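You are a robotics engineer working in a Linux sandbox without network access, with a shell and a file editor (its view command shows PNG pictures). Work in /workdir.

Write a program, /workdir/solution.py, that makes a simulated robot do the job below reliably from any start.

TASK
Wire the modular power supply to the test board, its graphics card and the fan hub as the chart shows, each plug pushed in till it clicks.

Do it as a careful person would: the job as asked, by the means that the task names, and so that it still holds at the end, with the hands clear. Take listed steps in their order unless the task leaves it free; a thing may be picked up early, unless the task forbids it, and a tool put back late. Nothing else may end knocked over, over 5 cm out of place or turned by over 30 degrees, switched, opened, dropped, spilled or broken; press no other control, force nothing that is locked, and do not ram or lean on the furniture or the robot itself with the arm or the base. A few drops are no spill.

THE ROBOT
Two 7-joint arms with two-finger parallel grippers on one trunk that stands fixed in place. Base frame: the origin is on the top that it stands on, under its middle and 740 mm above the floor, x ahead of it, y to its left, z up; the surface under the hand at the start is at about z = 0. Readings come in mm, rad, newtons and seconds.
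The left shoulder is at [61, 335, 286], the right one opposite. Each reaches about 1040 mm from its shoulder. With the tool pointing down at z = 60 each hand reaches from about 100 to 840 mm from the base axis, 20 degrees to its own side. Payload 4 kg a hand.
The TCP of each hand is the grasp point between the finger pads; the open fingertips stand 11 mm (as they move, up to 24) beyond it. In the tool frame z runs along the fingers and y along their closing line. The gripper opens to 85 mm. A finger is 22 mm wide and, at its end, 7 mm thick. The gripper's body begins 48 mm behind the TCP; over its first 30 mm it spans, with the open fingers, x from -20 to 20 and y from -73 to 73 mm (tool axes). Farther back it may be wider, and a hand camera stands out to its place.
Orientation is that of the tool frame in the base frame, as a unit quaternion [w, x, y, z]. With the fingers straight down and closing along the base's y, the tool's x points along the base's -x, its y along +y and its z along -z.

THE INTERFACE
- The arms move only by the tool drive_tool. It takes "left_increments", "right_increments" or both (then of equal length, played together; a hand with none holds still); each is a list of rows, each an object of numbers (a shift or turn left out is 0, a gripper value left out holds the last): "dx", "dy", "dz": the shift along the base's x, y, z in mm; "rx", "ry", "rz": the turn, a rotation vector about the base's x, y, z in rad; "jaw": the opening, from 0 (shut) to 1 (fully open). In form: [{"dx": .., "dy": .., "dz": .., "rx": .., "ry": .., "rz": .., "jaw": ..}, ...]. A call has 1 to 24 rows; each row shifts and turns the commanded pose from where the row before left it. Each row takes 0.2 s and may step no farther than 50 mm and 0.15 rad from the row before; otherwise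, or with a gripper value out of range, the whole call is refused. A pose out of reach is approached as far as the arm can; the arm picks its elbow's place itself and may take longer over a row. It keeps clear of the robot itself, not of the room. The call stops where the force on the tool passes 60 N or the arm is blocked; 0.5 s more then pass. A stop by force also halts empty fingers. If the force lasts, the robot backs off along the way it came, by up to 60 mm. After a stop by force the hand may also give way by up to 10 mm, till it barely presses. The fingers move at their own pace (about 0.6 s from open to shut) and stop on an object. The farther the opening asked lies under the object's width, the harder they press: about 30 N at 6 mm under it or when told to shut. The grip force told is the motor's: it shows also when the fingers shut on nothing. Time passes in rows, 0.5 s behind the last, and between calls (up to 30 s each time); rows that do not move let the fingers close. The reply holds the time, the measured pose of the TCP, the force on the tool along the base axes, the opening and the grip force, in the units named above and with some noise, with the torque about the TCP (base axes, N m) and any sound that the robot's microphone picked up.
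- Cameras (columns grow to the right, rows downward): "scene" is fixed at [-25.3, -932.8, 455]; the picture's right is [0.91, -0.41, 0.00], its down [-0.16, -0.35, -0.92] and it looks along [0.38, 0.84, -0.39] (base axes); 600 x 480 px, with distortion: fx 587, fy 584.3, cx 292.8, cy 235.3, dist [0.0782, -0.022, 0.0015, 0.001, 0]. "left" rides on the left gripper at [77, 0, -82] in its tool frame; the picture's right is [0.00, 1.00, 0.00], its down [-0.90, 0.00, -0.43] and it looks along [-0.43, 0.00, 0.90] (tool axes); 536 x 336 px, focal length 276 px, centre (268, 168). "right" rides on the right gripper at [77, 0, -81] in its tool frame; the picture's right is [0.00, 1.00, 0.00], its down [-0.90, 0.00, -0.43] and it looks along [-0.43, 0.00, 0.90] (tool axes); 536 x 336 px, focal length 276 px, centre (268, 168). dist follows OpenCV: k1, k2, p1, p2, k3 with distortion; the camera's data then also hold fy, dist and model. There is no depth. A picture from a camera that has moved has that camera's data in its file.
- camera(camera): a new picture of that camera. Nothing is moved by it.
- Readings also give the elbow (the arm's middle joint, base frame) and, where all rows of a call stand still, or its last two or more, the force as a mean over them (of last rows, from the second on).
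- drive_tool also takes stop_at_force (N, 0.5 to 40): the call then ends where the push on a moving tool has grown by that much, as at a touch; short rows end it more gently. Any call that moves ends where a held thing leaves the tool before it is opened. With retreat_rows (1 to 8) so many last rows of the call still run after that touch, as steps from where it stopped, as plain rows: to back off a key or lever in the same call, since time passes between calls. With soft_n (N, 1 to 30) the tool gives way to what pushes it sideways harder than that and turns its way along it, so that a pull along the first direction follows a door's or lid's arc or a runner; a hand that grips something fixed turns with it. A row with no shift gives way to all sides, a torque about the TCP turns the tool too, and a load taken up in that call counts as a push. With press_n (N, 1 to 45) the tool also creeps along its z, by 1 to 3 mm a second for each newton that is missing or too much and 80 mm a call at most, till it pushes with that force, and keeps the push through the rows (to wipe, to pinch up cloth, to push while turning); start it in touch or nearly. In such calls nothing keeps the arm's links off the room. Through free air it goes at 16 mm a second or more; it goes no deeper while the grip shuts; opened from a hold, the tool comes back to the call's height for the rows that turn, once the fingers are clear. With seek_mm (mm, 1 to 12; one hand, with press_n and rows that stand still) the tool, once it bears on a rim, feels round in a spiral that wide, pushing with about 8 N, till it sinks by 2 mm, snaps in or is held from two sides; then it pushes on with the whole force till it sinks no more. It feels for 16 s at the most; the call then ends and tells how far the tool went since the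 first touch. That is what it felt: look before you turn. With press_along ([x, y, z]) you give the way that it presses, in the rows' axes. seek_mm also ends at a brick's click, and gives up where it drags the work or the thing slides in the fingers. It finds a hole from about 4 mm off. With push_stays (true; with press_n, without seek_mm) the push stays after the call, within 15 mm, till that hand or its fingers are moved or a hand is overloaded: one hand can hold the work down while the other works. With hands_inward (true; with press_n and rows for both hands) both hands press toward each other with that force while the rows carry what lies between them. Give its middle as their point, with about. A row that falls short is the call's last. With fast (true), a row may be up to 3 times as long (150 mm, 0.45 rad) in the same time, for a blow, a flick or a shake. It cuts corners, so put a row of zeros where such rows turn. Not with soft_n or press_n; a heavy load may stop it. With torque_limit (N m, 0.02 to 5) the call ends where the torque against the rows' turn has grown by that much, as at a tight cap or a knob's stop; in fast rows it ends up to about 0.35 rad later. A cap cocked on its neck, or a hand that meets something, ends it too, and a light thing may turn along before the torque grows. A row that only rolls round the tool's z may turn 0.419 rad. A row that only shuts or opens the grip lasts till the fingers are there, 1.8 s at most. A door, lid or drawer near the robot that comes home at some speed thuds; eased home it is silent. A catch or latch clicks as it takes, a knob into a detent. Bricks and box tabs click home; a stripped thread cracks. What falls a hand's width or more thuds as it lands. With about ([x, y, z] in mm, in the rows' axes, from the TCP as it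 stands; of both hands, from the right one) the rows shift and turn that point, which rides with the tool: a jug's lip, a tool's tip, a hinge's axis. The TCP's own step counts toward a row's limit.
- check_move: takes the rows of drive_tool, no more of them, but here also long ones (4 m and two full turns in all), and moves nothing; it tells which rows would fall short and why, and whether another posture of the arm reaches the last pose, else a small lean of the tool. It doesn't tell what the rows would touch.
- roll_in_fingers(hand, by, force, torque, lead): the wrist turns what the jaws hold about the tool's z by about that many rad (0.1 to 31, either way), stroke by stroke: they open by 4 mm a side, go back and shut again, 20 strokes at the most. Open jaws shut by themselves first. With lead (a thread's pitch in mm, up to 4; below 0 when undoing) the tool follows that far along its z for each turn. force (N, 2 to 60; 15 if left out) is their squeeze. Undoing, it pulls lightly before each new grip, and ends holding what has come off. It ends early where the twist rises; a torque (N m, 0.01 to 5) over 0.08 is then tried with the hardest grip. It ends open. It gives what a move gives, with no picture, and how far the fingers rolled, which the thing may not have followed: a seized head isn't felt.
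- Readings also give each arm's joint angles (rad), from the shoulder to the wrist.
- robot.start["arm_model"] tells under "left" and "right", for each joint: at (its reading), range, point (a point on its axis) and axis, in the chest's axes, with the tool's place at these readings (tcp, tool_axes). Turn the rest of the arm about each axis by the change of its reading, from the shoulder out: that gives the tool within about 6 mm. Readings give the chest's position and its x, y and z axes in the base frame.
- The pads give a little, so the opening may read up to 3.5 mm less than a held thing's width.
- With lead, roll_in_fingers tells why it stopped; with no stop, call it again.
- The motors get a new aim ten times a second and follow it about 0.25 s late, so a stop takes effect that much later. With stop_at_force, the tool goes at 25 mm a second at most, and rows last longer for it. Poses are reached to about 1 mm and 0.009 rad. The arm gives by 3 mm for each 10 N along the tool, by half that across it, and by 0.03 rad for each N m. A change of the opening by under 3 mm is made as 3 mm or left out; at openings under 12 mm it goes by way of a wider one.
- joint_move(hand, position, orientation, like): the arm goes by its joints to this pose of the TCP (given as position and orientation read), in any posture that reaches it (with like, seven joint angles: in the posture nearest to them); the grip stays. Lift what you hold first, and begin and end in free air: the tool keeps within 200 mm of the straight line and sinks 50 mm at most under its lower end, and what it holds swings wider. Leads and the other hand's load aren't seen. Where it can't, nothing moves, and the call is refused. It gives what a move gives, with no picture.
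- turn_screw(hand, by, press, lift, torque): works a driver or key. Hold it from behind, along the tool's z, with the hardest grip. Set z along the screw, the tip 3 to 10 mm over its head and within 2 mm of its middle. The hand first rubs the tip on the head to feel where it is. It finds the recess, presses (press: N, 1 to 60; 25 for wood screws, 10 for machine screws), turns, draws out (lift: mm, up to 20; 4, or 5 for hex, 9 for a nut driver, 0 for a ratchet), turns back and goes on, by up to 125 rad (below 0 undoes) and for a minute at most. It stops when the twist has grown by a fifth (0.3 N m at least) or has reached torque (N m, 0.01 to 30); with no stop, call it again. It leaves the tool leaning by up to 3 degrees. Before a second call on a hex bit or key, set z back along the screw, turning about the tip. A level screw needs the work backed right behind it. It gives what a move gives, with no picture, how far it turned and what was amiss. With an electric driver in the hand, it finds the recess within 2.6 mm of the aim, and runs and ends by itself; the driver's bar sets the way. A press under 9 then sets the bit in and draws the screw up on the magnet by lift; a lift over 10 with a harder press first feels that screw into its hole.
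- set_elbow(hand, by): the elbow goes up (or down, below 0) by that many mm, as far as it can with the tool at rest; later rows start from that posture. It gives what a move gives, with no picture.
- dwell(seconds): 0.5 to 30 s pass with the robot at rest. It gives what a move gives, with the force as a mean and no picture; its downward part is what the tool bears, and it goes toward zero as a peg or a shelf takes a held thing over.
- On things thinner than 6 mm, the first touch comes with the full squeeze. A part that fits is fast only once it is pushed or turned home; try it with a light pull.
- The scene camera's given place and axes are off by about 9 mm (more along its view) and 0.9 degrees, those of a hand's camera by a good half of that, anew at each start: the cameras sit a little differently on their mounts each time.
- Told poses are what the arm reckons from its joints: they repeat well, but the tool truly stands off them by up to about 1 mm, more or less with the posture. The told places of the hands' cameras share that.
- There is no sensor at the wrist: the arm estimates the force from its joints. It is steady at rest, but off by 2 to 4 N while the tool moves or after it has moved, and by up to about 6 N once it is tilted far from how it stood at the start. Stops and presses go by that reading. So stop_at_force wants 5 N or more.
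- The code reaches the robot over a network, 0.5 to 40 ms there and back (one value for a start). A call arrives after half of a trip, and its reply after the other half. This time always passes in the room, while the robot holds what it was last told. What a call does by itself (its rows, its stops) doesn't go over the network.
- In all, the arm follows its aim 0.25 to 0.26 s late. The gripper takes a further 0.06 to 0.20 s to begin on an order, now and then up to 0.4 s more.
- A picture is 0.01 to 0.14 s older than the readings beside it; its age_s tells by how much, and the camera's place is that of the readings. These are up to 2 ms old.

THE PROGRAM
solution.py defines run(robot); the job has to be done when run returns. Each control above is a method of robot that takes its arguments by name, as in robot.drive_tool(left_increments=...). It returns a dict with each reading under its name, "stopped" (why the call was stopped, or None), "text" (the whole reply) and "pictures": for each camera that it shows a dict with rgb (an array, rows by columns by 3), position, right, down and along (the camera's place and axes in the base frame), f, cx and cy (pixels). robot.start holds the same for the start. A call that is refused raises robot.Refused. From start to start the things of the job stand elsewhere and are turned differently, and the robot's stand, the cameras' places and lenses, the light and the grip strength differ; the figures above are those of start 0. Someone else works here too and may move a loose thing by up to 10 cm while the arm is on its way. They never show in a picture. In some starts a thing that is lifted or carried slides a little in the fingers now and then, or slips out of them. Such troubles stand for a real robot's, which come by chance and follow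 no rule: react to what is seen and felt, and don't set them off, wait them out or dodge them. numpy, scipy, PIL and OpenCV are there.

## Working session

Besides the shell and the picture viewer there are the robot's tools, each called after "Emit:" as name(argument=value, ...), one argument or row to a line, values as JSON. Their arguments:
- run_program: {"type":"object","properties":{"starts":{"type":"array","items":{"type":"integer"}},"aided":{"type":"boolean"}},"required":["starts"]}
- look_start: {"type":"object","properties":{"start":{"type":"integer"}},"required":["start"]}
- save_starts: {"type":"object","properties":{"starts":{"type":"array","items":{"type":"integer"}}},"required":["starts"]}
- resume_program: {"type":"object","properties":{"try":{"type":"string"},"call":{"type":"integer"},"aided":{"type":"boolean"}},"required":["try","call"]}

Start 0 reads:
t: 0.0
left_position: [535.5, 92.5, 295.0]
left_orientation: [0.0, 0.001, 1.0, 0.0]
left_contact_force: [0.0, 0.0, 0.0]
left_ft_torque: [0.0, 0.0, 0.0]
left_width: 85.3
left_gripper_force: 0.0
left_joint angles: [0.175, 0.611, -0.562, 1.136, 0.312, 1.475, 2.461]
left_elbow: [296.0, 295.0, 632.0]
right_position: [437.5, -322.7, 314.8]
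right_orientation: [0.0, 0.0, 1.0, -0.001]
right_contact_force: [0.0, 0.0, 0.0]
right_ft_torque: [0.0, 0.0, 0.0]
right_width: 85.3
right_gripper_force: 0.0
right_joint angles: [-0.906, 0.651, -1.607, 1.614, 0.651, 1.559, 2.421]
right_elbow: [204.9, -534.0, 624.9]
chest position: [-0.0, 0.2, 285.6]
chest axes: [[1.0, -0.0002, 0.0], [0.0002, 1.0, 0.0], [0.0, 0.0, 1.0]]
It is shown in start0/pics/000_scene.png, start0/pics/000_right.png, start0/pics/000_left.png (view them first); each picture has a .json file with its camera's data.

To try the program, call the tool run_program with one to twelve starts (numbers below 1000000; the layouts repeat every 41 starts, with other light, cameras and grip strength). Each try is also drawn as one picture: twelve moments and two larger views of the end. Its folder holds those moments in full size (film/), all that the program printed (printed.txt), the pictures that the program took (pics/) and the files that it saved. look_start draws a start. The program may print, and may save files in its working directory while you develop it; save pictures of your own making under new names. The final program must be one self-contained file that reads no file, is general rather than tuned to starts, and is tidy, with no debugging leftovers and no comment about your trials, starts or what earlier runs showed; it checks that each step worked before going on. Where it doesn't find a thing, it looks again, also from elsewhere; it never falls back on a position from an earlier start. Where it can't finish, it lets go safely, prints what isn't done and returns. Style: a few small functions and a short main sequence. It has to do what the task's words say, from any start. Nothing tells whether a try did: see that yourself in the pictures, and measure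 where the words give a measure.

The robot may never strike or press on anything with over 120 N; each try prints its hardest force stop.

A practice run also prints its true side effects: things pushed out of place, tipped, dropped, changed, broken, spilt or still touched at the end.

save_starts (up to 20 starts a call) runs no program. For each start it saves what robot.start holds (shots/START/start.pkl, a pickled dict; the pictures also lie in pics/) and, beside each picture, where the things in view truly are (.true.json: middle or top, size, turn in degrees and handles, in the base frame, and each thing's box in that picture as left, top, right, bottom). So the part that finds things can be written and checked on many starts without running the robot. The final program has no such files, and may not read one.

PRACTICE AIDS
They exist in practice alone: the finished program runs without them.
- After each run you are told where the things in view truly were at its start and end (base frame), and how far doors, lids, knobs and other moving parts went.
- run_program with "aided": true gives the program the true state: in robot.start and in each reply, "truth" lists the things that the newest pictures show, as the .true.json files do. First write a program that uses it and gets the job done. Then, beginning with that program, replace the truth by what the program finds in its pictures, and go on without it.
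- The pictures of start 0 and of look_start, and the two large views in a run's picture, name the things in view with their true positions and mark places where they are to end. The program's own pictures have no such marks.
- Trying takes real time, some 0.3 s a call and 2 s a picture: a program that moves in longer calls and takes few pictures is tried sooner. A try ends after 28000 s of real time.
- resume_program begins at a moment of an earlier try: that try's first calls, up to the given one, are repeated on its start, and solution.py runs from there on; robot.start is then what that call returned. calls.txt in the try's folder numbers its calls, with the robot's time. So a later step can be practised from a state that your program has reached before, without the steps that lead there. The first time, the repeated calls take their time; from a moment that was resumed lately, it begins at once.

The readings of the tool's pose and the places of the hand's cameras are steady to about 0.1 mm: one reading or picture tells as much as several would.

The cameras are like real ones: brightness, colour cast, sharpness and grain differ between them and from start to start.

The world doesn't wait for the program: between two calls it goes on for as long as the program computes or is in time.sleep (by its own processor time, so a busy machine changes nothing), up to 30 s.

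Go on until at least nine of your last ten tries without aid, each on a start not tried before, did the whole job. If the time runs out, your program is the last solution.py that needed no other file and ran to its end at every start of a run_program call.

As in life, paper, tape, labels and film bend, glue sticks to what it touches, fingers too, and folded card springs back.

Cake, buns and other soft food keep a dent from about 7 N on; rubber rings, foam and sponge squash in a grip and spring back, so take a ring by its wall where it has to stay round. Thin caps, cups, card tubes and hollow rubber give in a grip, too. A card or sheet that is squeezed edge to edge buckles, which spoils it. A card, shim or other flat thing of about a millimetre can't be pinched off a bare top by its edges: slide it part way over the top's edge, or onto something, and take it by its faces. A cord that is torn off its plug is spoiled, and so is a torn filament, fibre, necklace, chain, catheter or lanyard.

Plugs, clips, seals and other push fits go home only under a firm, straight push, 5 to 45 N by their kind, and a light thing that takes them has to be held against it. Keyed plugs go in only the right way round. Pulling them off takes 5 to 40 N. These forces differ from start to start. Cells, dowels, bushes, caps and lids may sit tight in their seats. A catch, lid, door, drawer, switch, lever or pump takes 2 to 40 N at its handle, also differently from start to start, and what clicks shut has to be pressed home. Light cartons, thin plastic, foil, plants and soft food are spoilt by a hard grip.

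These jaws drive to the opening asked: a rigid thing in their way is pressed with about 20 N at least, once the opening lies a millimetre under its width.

```bash
cd /workdir; ls -laR . | head -50; cat start0/pics/*.json; nproc; free -g; python3 -V
```

```text
.:
total 16
drwxr-xr-x  4 agent agent 4096 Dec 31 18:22 .
drwxr-xr-x 22 root  root  4096 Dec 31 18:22 ..
drwxr-xr-x  2 agent agent 4096 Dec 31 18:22 pics
drwxr-xr-x  3 agent agent 4096 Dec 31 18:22 start0

./pics:
total 8
drwxr-xr-x 2 agent agent 4096 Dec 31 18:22 .
drwxr-xr-x 4 agent agent 4096 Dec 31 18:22 ..

./start0:
total 12
drwxr-xr-x 3 agent agent 4096 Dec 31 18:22 .
drwxr-xr-x 4 agent agent 4096 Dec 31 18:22 ..
drwxr-xr-x 2 agent agent 4096 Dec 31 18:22 pics

./start0/pics:
total 880
drwxr-xr-x 2 agent agent   4096 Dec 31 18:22 .
drwxr-xr-x 3 agent agent   4096 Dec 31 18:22 ..
-rw-r--r-- 1 agent agent    192 Jan  1  1970 000_left.json
-rw-r--r-- 1 agent agent 220391 Jan  1  1970 000_left.png
-rw-r--r-- 1 agent agent    192 Jan  1  1970 000_right.json
-rw-r--r-- 1 agent agent 235623 Jan  1  1970 000_right.png
-rw-r--r-- 1 agent agent    271 Jan  1  1970 000_scene.json
-rw-r--r-- 1 agent agent 420795 Jan  1  1970 000_scene.png
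{"position": [457.6, 92.0, 377.1], "right": [0.0012, 1.0, -0.001], "down": [0.9024, -0.0006, 0.4309], "along": [0.4309, -0.0014, -0.9024], "f": 276.3, "cx": 268.0, "cy": 168.0, "age_s": 0.037}{"position": [361.1, -323.2, 396.8], "right": [-0.0, 1.0, -0.0014], "down": [0.9023, 0.0005, 0.4309], "along": [0.4309, -0.0012, -0.9023], "f": 276.3, "cx": 268.0, "cy": 168.0, "age_s": 0.032}{"position": [-25.3, -932.8, 455.0], "right": [0.9109, -0.4126, 0.0], "down": [-0.1588, -0.3507, -0.9229], "along": [0.3808, 0.8407, -0.385], "f": 587.0, "cx": 292.8, "cy": 235.3, "fy": 584.3, "dist": [0.0782, -0.022, 0.0015, 0.001, 0], "model": "radial", "age_s": 0.101}2
               total        used        free      shared  buff/cache   available
Mem:               3           0           3           0           0           3
Swap:              0           0           0
Python 3.13.15
```

View /workdir/start0/pics/000_scene.png

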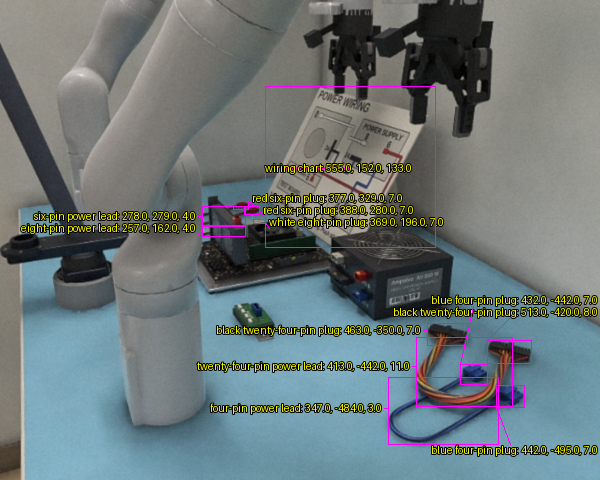

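View /workdir/start0/pics/000_right.png

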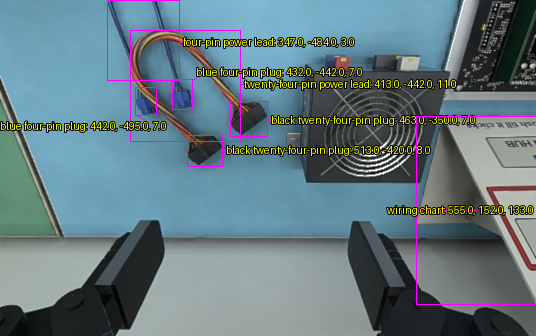

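View /workdir/start0/pics/000_left.png

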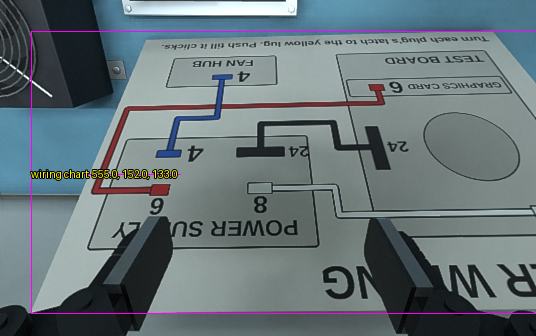

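Emit:
save_starts(
  starts=[0,1,2,3,4,5,6,7,8,9,10,11,12,13,14,15,16,17,18,19],
)

```text
shots/0: start.pkl, pics/000_scene.true.json, pics/000_right.true.json, pics/000_left.true.json
shots/1: start.pkl, pics/000_scene.true.json, pics/000_right.true.json, pics/000_left.true.json
shots/2: start.pkl, pics/000_scene.true.json, pics/000_right.true.json, pics/000_left.true.json
shots/3: start.pkl, pics/000_scene.true.json, pics/000_right.true.json, pics/000_left.true.json
shots/4: start.pkl, pics/000_scene.true.json, pics/000_right.true.json, pics/000_left.true.json
shots/5: start.pkl, pics/000_scene.true.json, pics/000_right.true.json, pics/000_left.true.json
shots/6: start.pkl, pics/000_scene.true.json, pics/000_right.true.json, pics/000_left.true.json
shots/7: start.pkl, pics/000_scene.true.json, pics/000_right.true.json, pics/000_left.true.json
shots/8: start.pkl, pics/000_scene.true.json, pics/000_right.true.json, pics/000_left.true.json
shots/9: start.pkl, pics/000_scene.true.json, pics/000_right.true.json, pics/000_left.true.json
shots/10: start.pkl, pics/000_scene.true.json, pics/000_right.true.json, pics/000_left.true.json
shots/11: start.pkl, pics/000_scene.true.json, pics/000_right.true.json, pics/000_left.true.json
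shots/12: start.pkl, pics/000_scene.true.json, pics/000_right.true.json, pics/000_left.true.json
shots/13: start.pkl, pics/000_scene.true.json, pics/000_right.true.json, pics/000_left.true.json
shots/14: start.pkl, pics/000_scene.true.json, pics/000_right.true.json, pics/000_left.true.json
shots/15: start.pkl, pics/000_scene.true.json, pics/000_right.true.json, pics/000_left.true.json
shots/16: start.pkl, pics/000_scene.true.json, pics/000_right.true.json, pics/000_left.true.json
shots/17: start.pkl, pics/000_scene.true.json, pics/000_right.true.json, pics/000_left.true.json
shots/18: start.pkl, pics/000_scene.true.json, pics/000_right.true.json, pics/000_left.true.json
shots/19: start.pkl, pics/000_scene.true.json, pics/000_right.true.json, pics/000_left.true.json
```

Emit:
look_start(
  start=1,
)

```text
t: 0.0
left_position: [428.9, 165.5, 331.8]
left_orientation: [0.0, 0.0, 1.0, 0.0]
left_contact_force: [0.0, 0.0, 0.0]
left_ft_torque: [0.0, 0.0, 0.0]
left_width: 85.1
left_gripper_force: 0.1
left_joint angles: [-0.084, 0.291, -0.675, 1.503, 0.183, 1.41, 2.541]
left_elbow: [175.9, 346.9, 689.8]
right_position: [465.6, -280.7, 342.2]
right_orientation: [0.0, 0.001, 1.0, 0.001]
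right_contact_force: [0.0, 0.0, 0.0]
right_ft_torque: [0.0, 0.0, 0.0]
right_width: 85.1
right_gripper_force: 0.1
right_joint angles: [-0.703, 0.6, -1.459, 1.449, 0.597, 1.607, 2.433]
right_elbow: [230.1, -489.1, 636.1]
chest position: [-0.0, -0.1, 285.8]
chest axes: [[1.0, -0.0002, 0.0], [0.0002, 1.0, 0.0], [0.0, 0.0, 1.0]]
pictures: runs/002_start1/pics/000_scene.png, runs/002_start1/pics/000_right.png, runs/002_start1/pics/000_left.png
```

```bash
cd /workdir; ls -R shots/0 runs; for c in scene right left; do echo == $c; cat shots/0/pics/000_$c.true.json; echo; done; python3 -c "
import pickle
d=pickle.load(open('shots/0/start.pkl','rb'))
for k,v in d.items():
    if k!='pictures': print(k, v)
for k,v in d['pictures'].items():
    print(k, {a:(b if a!='rgb' else b.shape) for a,b in v.items()})
"
```

```text
runs:
002_start1

runs/002_start1:
pics

runs/002_start1/pics:
000_left.json
000_left.png
000_right.json
000_right.png
000_scene.json
000_scene.png

shots/0:
pics
start.pkl

shots/0/pics:
000_left.json
000_left.png
000_left.true.json
000_right.json
000_right.png
000_right.true.json
000_scene.json
000_scene.png
000_scene.true.json
== scene
{"time_s": 0.0, "things": [{"name": "twenty-four-pin power lead", "centre": [413.0, -442.0, 11.0], "corners": [[497.0, -433.0, 9.0], [446.0, -362.0, 6.0], [355.0, -451.0, 11.0], [386.0, -494.0, 16.0]], "top_z": 16.0, "box": [416, 337, 512, 406]}, {"name": "black twenty-four-pin plug", "centre": [463.0, -350.0, 7.0], "size": [52.0, 14.0, 37.0], "yaw": -53.0, "tilt": 90, "foot_top_z": [0.0, 14.0], "box": [427, 323, 467, 345]}, {"name": "black twenty-four-pin plug", "centre": [513.0, -420.0, 8.0], "size": [52.0, 14.0, 37.0], "yaw": -52.0, "tilt": 85, "foot_top_z": [-1.0, 16.0], "box": [487, 340, 531, 363]}, {"name": "eight-pin power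 lead", "centre": [257.0, 162.0, 4.0], "corners": [[352.0, 142.0, 5.0], [349.0, 194.0, 5.0], [175.0, 172.0, 4.0], [177.0, 141.0, 4.0]], "top_z": 5.0, "box": [202, 225, 245, 236]}, {"name": "white eight-pin plug", "centre": [369.0, 196.0, 7.0], "size": [19.0, 14.0, 37.0], "yaw": -86.0, "tilt": 90, "foot_top_z": [0.0, 14.0], "box": [253, 219, 265, 223]}, {"name": "six-pin power lead", "centre": [278.0, 279.0, 4.0], "corners": [[368.0, 275.0, 5.0], [357.0, 324.0, 5.0], [203.0, 277.0, 3.0], [210.0, 248.0, 3.0]], "top_z": 5.0, "box": [202, 206, 245, 226]}, {"name": "red six-pin plug", "centre": [377.0, 329.0, 7.0], "size": [15.0, 14.0, 37.0], "yaw": -77.0, "tilt": 90, "foot_top_z": [0.0, 14.0], "box": [233, 201, 248, 209]}, {"name": "red six-pin plug", "centre": [388.0, 280.0, 7.0], "size": [15.0, 14.0, 37.0], "yaw": -77.0, "tilt": 90, "foot_top_z": [0.0, 14.0], "box": [244, 206, 259, 214]}, {"name": "four-pin power lead", "centre": [347.0, -484.0, 3.0], "corners": [[421.0, -498.0, 5.0], [412.0, -445.0, 5.0], [287.0, -478.0, 3.0], [292.0, -509.0, 3.0]], "top_z": 5.0, "box": [388, 377, 498, 444]}, {"name": "blue four-pin plug", "centre": [432.0, -442.0, 7.0], "size": [23.0, 14.0, 37.0], "yaw": -80.0, "tilt": 90, "foot_top_z": [0.0, 14.0], "box": [460, 364, 487, 384]}, {"name": "blue four-pin plug", "centre": [442.0, -495.0, 7.0], "size": [23.0, 14.0, 37.0], "yaw": -80.0, "tilt": 90, "foot_top_z": [0.0, 14.0], "box": [496, 385, 524, 407]}, {"name": "wiring chart", "centre": [555.0, 152.0, 133.0], "size": [420.0, 193.0, 265.0], "yaw": -88.0, "tilt": 0, "foot_top_z": [0.0, 265.0], "box": [265, 86, 435, 247]}]}
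== right
{"time_s": 0.0, "things": [{"name": "twenty-four-pin power lead", "centre": [413.0, -442.0, 11.0], "corners": [[497.0, -433.0, 9.0], [446.0, -362.0, 6.0], [355.0, -451.0, 11.0], [386.0, -494.0, 16.0]], "top_z": 16.0, "box": [130, 30, 240, 141]}, {"name": "black twenty-four-pin plug", "centre": [463.0, -350.0, 7.0], "size": [52.0, 14.0, 37.0], "yaw": -53.0, "tilt": 90, "foot_top_z": [0.0, 14.0], "box": [230, 101, 267, 136]}, {"name": "black twenty-four-pin plug", "centre": [513.0, -420.0, 8.0], "size": [52.0, 14.0, 37.0], "yaw": -52.0, "tilt": 85, "foot_top_z": [-1.0, 16.0], "box": [187, 135, 222, 166]}, {"name": "eight-pin power lead", "centre": [257.0, 162.0, 4.0], "corners": [[352.0, 142.0, 5.0], [349.0, 194.0, 5.0], [175.0, 172.0, 4.0], [177.0, 141.0, 4.0]], "top_z": 5.0}, {"name": "white eight-pin plug", "centre": [369.0, 196.0, 7.0], "size": [19.0, 14.0, 37.0], "yaw": -86.0, "tilt": 90, "foot_top_z": [0.0, 14.0]}, {"name": "six-pin power lead", "centre": [278.0, 279.0, 4.0], "corners": [[368.0, 275.0, 5.0], [357.0, 324.0, 5.0], [203.0, 277.0, 3.0], [210.0, 248.0, 3.0]], "top_z": 5.0}, {"name": "red six-pin plug", "centre": [377.0, 329.0, 7.0], "size": [15.0, 14.0, 37.0], "yaw": -77.0, "tilt": 90, "foot_top_z": [0.0, 14.0]}, {"name": "red six-pin plug", "centre": [388.0, 280.0, 7.0], "size": [15.0, 14.0, 37.0], "yaw": -77.0, "tilt": 90, "foot_top_z": [0.0, 14.0]}, {"name": "four-pin power lead", "centre": [347.0, -484.0, 3.0], "corners": [[421.0, -498.0, 5.0], [412.0, -445.0, 5.0], [287.0, -478.0, 3.0], [292.0, -509.0, 3.0]], "top_z": 5.0, "box": [107, 0, 179, 80]}, {"name": "blue four-pin plug", "centre": [432.0, -442.0, 7.0], "size": [23.0, 14.0, 37.0], "yaw": -80.0, "tilt": 90, "foot_top_z": [0.0, 14.0], "box": [172, 79, 192, 109]}, {"name": "blue four-pin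 plug", "centre": [442.0, -495.0, 7.0], "size": [23.0, 14.0, 37.0], "yaw": -80.0, "tilt": 90, "foot_top_z": [0.0, 14.0], "box": [135, 87, 156, 115]}, {"name": "wiring chart", "centre": [555.0, 152.0, 133.0], "size": [420.0, 193.0, 265.0], "yaw": -88.0, "tilt": 0, "foot_top_z": [0.0, 265.0], "box": [416, 116, 536, 304]}]}
== left
{"time_s": 0.0, "things": [{"name": "twenty-four-pin power lead", "centre": [413.0, -442.0, 11.0], "corners": [[497.0, -433.0, 9.0], [446.0, -362.0, 6.0], [355.0, -451.0, 11.0], [386.0, -494.0, 16.0]], "top_z": 16.0}, {"name": "black twenty-four-pin plug", "centre": [463.0, -350.0, 7.0], "size": [52.0, 14.0, 37.0], "yaw": -53.0, "tilt": 90, "foot_top_z": [0.0, 14.0]}, {"name": "black twenty-four-pin plug", "centre": [513.0, -420.0, 8.0], "size": [52.0, 14.0, 37.0], "yaw": -52.0, "tilt": 85, "foot_top_z": [-1.0, 16.0]}, {"name": "eight-pin power lead", "centre": [257.0, 162.0, 4.0], "corners": [[352.0, 142.0, 5.0], [349.0, 194.0, 5.0], [175.0, 172.0, 4.0], [177.0, 141.0, 4.0]], "top_z": 5.0}, {"name": "white eight-pin plug", "centre": [369.0, 196.0, 7.0], "size": [19.0, 14.0, 37.0], "yaw": -86.0, "tilt": 90, "foot_top_z": [0.0, 14.0]}, {"name": "six-pin power lead", "centre": [278.0, 279.0, 4.0], "corners": [[368.0, 275.0, 5.0], [357.0, 324.0, 5.0], [203.0, 277.0, 3.0], [210.0, 248.0, 3.0]], "top_z": 5.0}, {"name": "red six-pin plug", "centre": [377.0, 329.0, 7.0], "size": [15.0, 14.0, 37.0], "yaw": -77.0, "tilt": 90, "foot_top_z": [0.0, 14.0]}, {"name": "red six-pin plug", "centre": [388.0, 280.0, 7.0], "size": [15.0, 14.0, 37.0], "yaw": -77.0, "tilt": 90, "foot_top_z": [0.0, 14.0]}, {"name": "four-pin power lead", "centre": [347.0, -484.0, 3.0], "corners": [[421.0, -498.0, 5.0], [412.0, -445.0, 5.0], [287.0, -478.0, 3.0], [292.0, -509.0, 3.0]],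 "top_z": 5.0}, {"name": "blue four-pin plug", "centre": [432.0, -442.0, 7.0], "size": [23.0, 14.0, 37.0], "yaw": -80.0, "tilt": 90, "foot_top_z": [0.0, 14.0]}, {"name": "blue four-pin plug", "centre": [442.0, -495.0, 7.0], "size": [23.0, 14.0, 37.0], "yaw": -80.0, "tilt": 90, "foot_top_z": [0.0, 14.0]}, {"name": "wiring chart", "centre": [555.0, 152.0, 133.0], "size": [420.0, 193.0, 265.0], "yaw": -88.0, "tilt": 0, "foot_top_z": [0.0, 265.0], "box": [31, 31, 536, 313]}]}
stopped None
text t: 0.0
left_position: [535.5, 92.5, 295.0]
left_orientation: [0.0, 0.001, 1.0, 0.0]
left_contact_force: [0.0, 0.0, 0.0]
left_ft_torque: [0.0, 0.0, 0.0]
left_width: 85.3
left_gripper_force: 0.0
left_joint angles: [0.175, 0.611, -0.562, 1.136, 0.312, 1.475, 2.461]
left_elbow: [296.0, 295.0, 632.0]
right_position: [437.5, -322.7, 314.8]
right_orientation: [0.0, 0.0, 1.0, -0.001]
right_contact_force: [0.0, 0.0, 0.0]
right_ft_torque: [0.0, 0.0, 0.0]
right_width: 85.3
right_gripper_force: 0.0
right_joint angles: [-0.906, 0.651, -1.607, 1.614, 0.651, 1.559, 2.421]
right_elbow: [204.9, -534.0, 624.9]
chest position: [-0.0, 0.2, 285.6]
chest axes: [[1.0, -0.0002, 0.0], [0.0002, 1.0, 0.0], [0.0, 0.0, 1.0]]
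t 0.0
left_position [535.5, 92.5, 295.0]
left_orientation [0.0, 0.001, 1.0, 0.0]
left_contact_force [0.0, 0.0, 0.0]
left_ft_torque [0.0, 0.0, 0.0]
left_width 85.3
left_gripper_force 0.0
left_joint angles [0.175, 0.611, -0.562, 1.136, 0.312, 1.475, 2.461]
left_elbow [296.0, 295.0, 632.0]
right_position [437.5, -322.7, 314.8]
right_orientation [0.0, 0.0, 1.0, -0.001]
right_contact_force [0.0, 0.0, 0.0]
right_ft_torque [0.0, 0.0, 0.0]
right_width 85.3
right_gripper_force 0.0
right_joint angles [-0.906, 0.651, -1.607, 1.614, 0.651, 1.559, 2.421]
right_elbow [204.9, -534.0, 624.9]
chest position [-0.0, 0.2, 285.6]
chest axes [[1.0, -0.0002, 0.0], [0.0002, 1.0, 0.0], [0.0, 0.0, 1.0]]
arm_model {'left': {'at': [0.17471, 0.61087, -0.56112, 1.13569, 0.31172, 1.4748, 2.46144], 'range': [[-3.05433, 3.05433], [-2.19911, 2.19911], [-3.05433, 3.05433], [0.03491, 2.53073], [-3.05433, 3.05433], [-2.04204, 2.04204], [-3.05433, 3.05433]], 'point': [[60.0, 330.0, -128.3], [60.9, 335.3, 0.0], [180.9, 320.6, 172.4], [296.1, 294.8, 346.6], [453.6, 159.3, 328.7], [535.4, 92.8, 318.6], [535.4, 92.6, 151.2]], 'axis': [[0.0, 0.0, -1.0], [0.1739, 0.9848, 0.0], [0.5649, -0.0997, 0.8191], [0.5765, 0.758, -0.3053], [0.7735, -0.6266, -0.0952], [0.6295, 0.777, 0.0], [0.0005, -0.0004, -1.0]], 'slides': [False, False, False, False, False, False, False], 'tcp': [535.5, 92.6, 9.1], 'tool_axes': [[-1.0, 0.0007, -0.0005], [0.0007, 1.0, -0.0004], [0.0005, -0.0004, -1.0]]}, 'right': {'at': [-0.90548, 0.65031, -1.60675, 1.61478, 0.65101, 1.55806, 2.4213], 'range': [[-3.05433, 3.05433], [-2.19911, 2.19911], [-3.05433, 3.05433], [0.03491, 2.53073], [-3.05433, 3.05433], [-2.04204, 2.04204], [-3.05433, 3.05433]], 'point': [[60.0, -330.0, -128.3], [55.8, -333.3, 0.0], [129.4, -437.5, 167.5], [204.7, -533.8, 338.8],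 [358.0, -392.5, 339.9], [437.5, -322.4, 338.5], [437.4, -322.5, 171.0]], 'axis': [[0.0, 0.0, 1.0], [0.7867, 0.6173, 0.0], [-0.3737, 0.4763, -0.7959], [-0.5193, 0.6036, 0.605], [-0.7514, -0.6597, 0.0132], [-0.6598, 0.7514, -0.0011], [-0.0004, 0.0011, 1.0]], 'slides': [False, False, False, False, False, False, False], 'tcp': [437.5, -322.6, 29.0], 'tool_axes': [[-1.0, -0.0002, -0.0004], [-0.0002, 1.0, -0.0011], [0.0004, -0.0011, -1.0]]}}
scene {'position': array([ -25.3, -932.8,  455. ]), 'right': array([ 0.9109, -0.4126,  0.    ]), 'down': array([-0.1588, -0.3507, -0.9229]), 'along': array([ 0.3808,  0.8407, -0.385 ]), 'f': 587.0, 'cx': 292.8, 'cy': 235.3, 'fy': 584.3, 'dist': array([ 0.0782, -0.022 ,  0.0015,  0.001 ,  0.    ]), 'model': 'radial', 'age_s': 0.101, 'rgb': (480, 600, 3)}
right {'position': array([ 361.1, -323.2,  396.8]), 'right': array([-0.    ,  1.    , -0.0014]), 'down': array([9.023e-01, 5.000e-04, 4.309e-01]), 'along': array([ 0.4309, -0.0012, -0.9023]), 'f': 276.3, 'cx': 268.0, 'cy': 168.0, 'age_s': 0.032, 'rgb': (336, 536, 3)}
left {'position': array([457.6,  92. , 377.1]), 'right': array([ 0.0012,  1.    , -0.001 ]), 'down': array([ 9.024e-01, -6.000e-04,  4.309e-01]), 'along': array([ 0.4309, -0.0014, -0.9024]), 'f': 276.3, 'cx': 268.0, 'cy': 168.0, 'age_s': 0.037, 'rgb': (336, 536, 3)}
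```

Emit:
save_starts(
  starts=[20,21,22,23,24,25,26,27,28,29,30,31,32,33,34,35,36,37,38,39],
)

```text
shots/20: start.pkl, pics/000_scene.true.json, pics/000_right.true.json, pics/000_left.true.json
shots/21: start.pkl, pics/000_scene.true.json, pics/000_right.true.json, pics/000_left.true.json
shots/22: start.pkl, pics/000_scene.true.json, pics/000_right.true.json, pics/000_left.true.json
shots/23: start.pkl, pics/000_scene.true.json, pics/000_right.true.json, pics/000_left.true.json
shots/24: start.pkl, pics/000_scene.true.json, pics/000_right.true.json, pics/000_left.true.json
shots/25: start.pkl, pics/000_scene.true.json, pics/000_right.true.json, pics/000_left.true.json
shots/26: start.pkl, pics/000_scene.true.json, pics/000_right.true.json, pics/000_left.true.json
shots/27: start.pkl, pics/000_scene.true.json, pics/000_right.true.json, pics/000_left.true.json
shots/28: start.pkl, pics/000_scene.true.json, pics/000_right.true.json, pics/000_left.true.json
shots/29: start.pkl, pics/000_scene.true.json, pics/000_right.true.json, pics/000_left.true.json
shots/30: start.pkl, pics/000_scene.true.json, pics/000_right.true.json, pics/000_left.true.json
shots/31: start.pkl, pics/000_scene.true.json, pics/000_right.true.json, pics/000_left.true.json
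shots/32: start.pkl, pics/000_scene.true.json, pics/000_right.true.json, pics/000_left.true.json
shots/33: start.pkl, pics/000_scene.true.json, pics/000_right.true.json, pics/000_left.true.json
shots/34: start.pkl, pics/000_scene.true.json, pics/000_right.true.json, pics/000_left.true.json
shots/35: start.pkl, pics/000_scene.true.json, pics/000_right.true.json, pics/000_left.true.json
shots/36: start.pkl, pics/000_scene.true.json, pics/000_right.true.json, pics/000_left.true.json
shots/37: start.pkl, pics/000_scene.true.json, pics/000_right.true.json, pics/000_left.true.json
shots/38: start.pkl, pics/000_scene.true.json, pics/000_right.true.json, pics/000_left.true.json
shots/39: start.pkl, pics/000_scene.true.json, pics/000_right.true.json, pics/000_left.true.json
```

```bash
cd /workdir; mkdir -p v; cat > mont.py <<'E'
import sys, pickle, numpy as np, cv2
from PIL import Image
def mont(ims, cols, out, scale=1):
    h=max(i.shape[0] for i in ims); w=max(i.shape[1] for i in ims)
    rows=(len(ims)+cols-1)//cols
    M=np.zeros((rows*h,cols*w,3),np.uint8)
    for k,i in enumerate(ims):
        M[(k//cols)*h:(k//cols)*h+i.shape[0],(k%cols)*w:(k%cols)*w+i.shape[1]]=i
    if scale!=1: M=cv2.resize(M,None,fx=scale,fy=scale,interpolation=cv2.INTER_CUBIC)
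    Image.fromarray(M).save(out)
E
python3 -c "
from mont import *
for g in range(4):
  ims=[]
  for s in range(g*9,g*9+9):
    d=pickle.load(open(f'shots/{s}/start.pkl','rb'))
    im=d['pictures']['scene']['rgb'].copy()
    cv2.putText(im,str(s),(10,30),0,1,(255,255,0),2)
    ims.append(im)
  mont(ims,3,f'v/scenes{g}.png')
"
```

```text
(no output)
```

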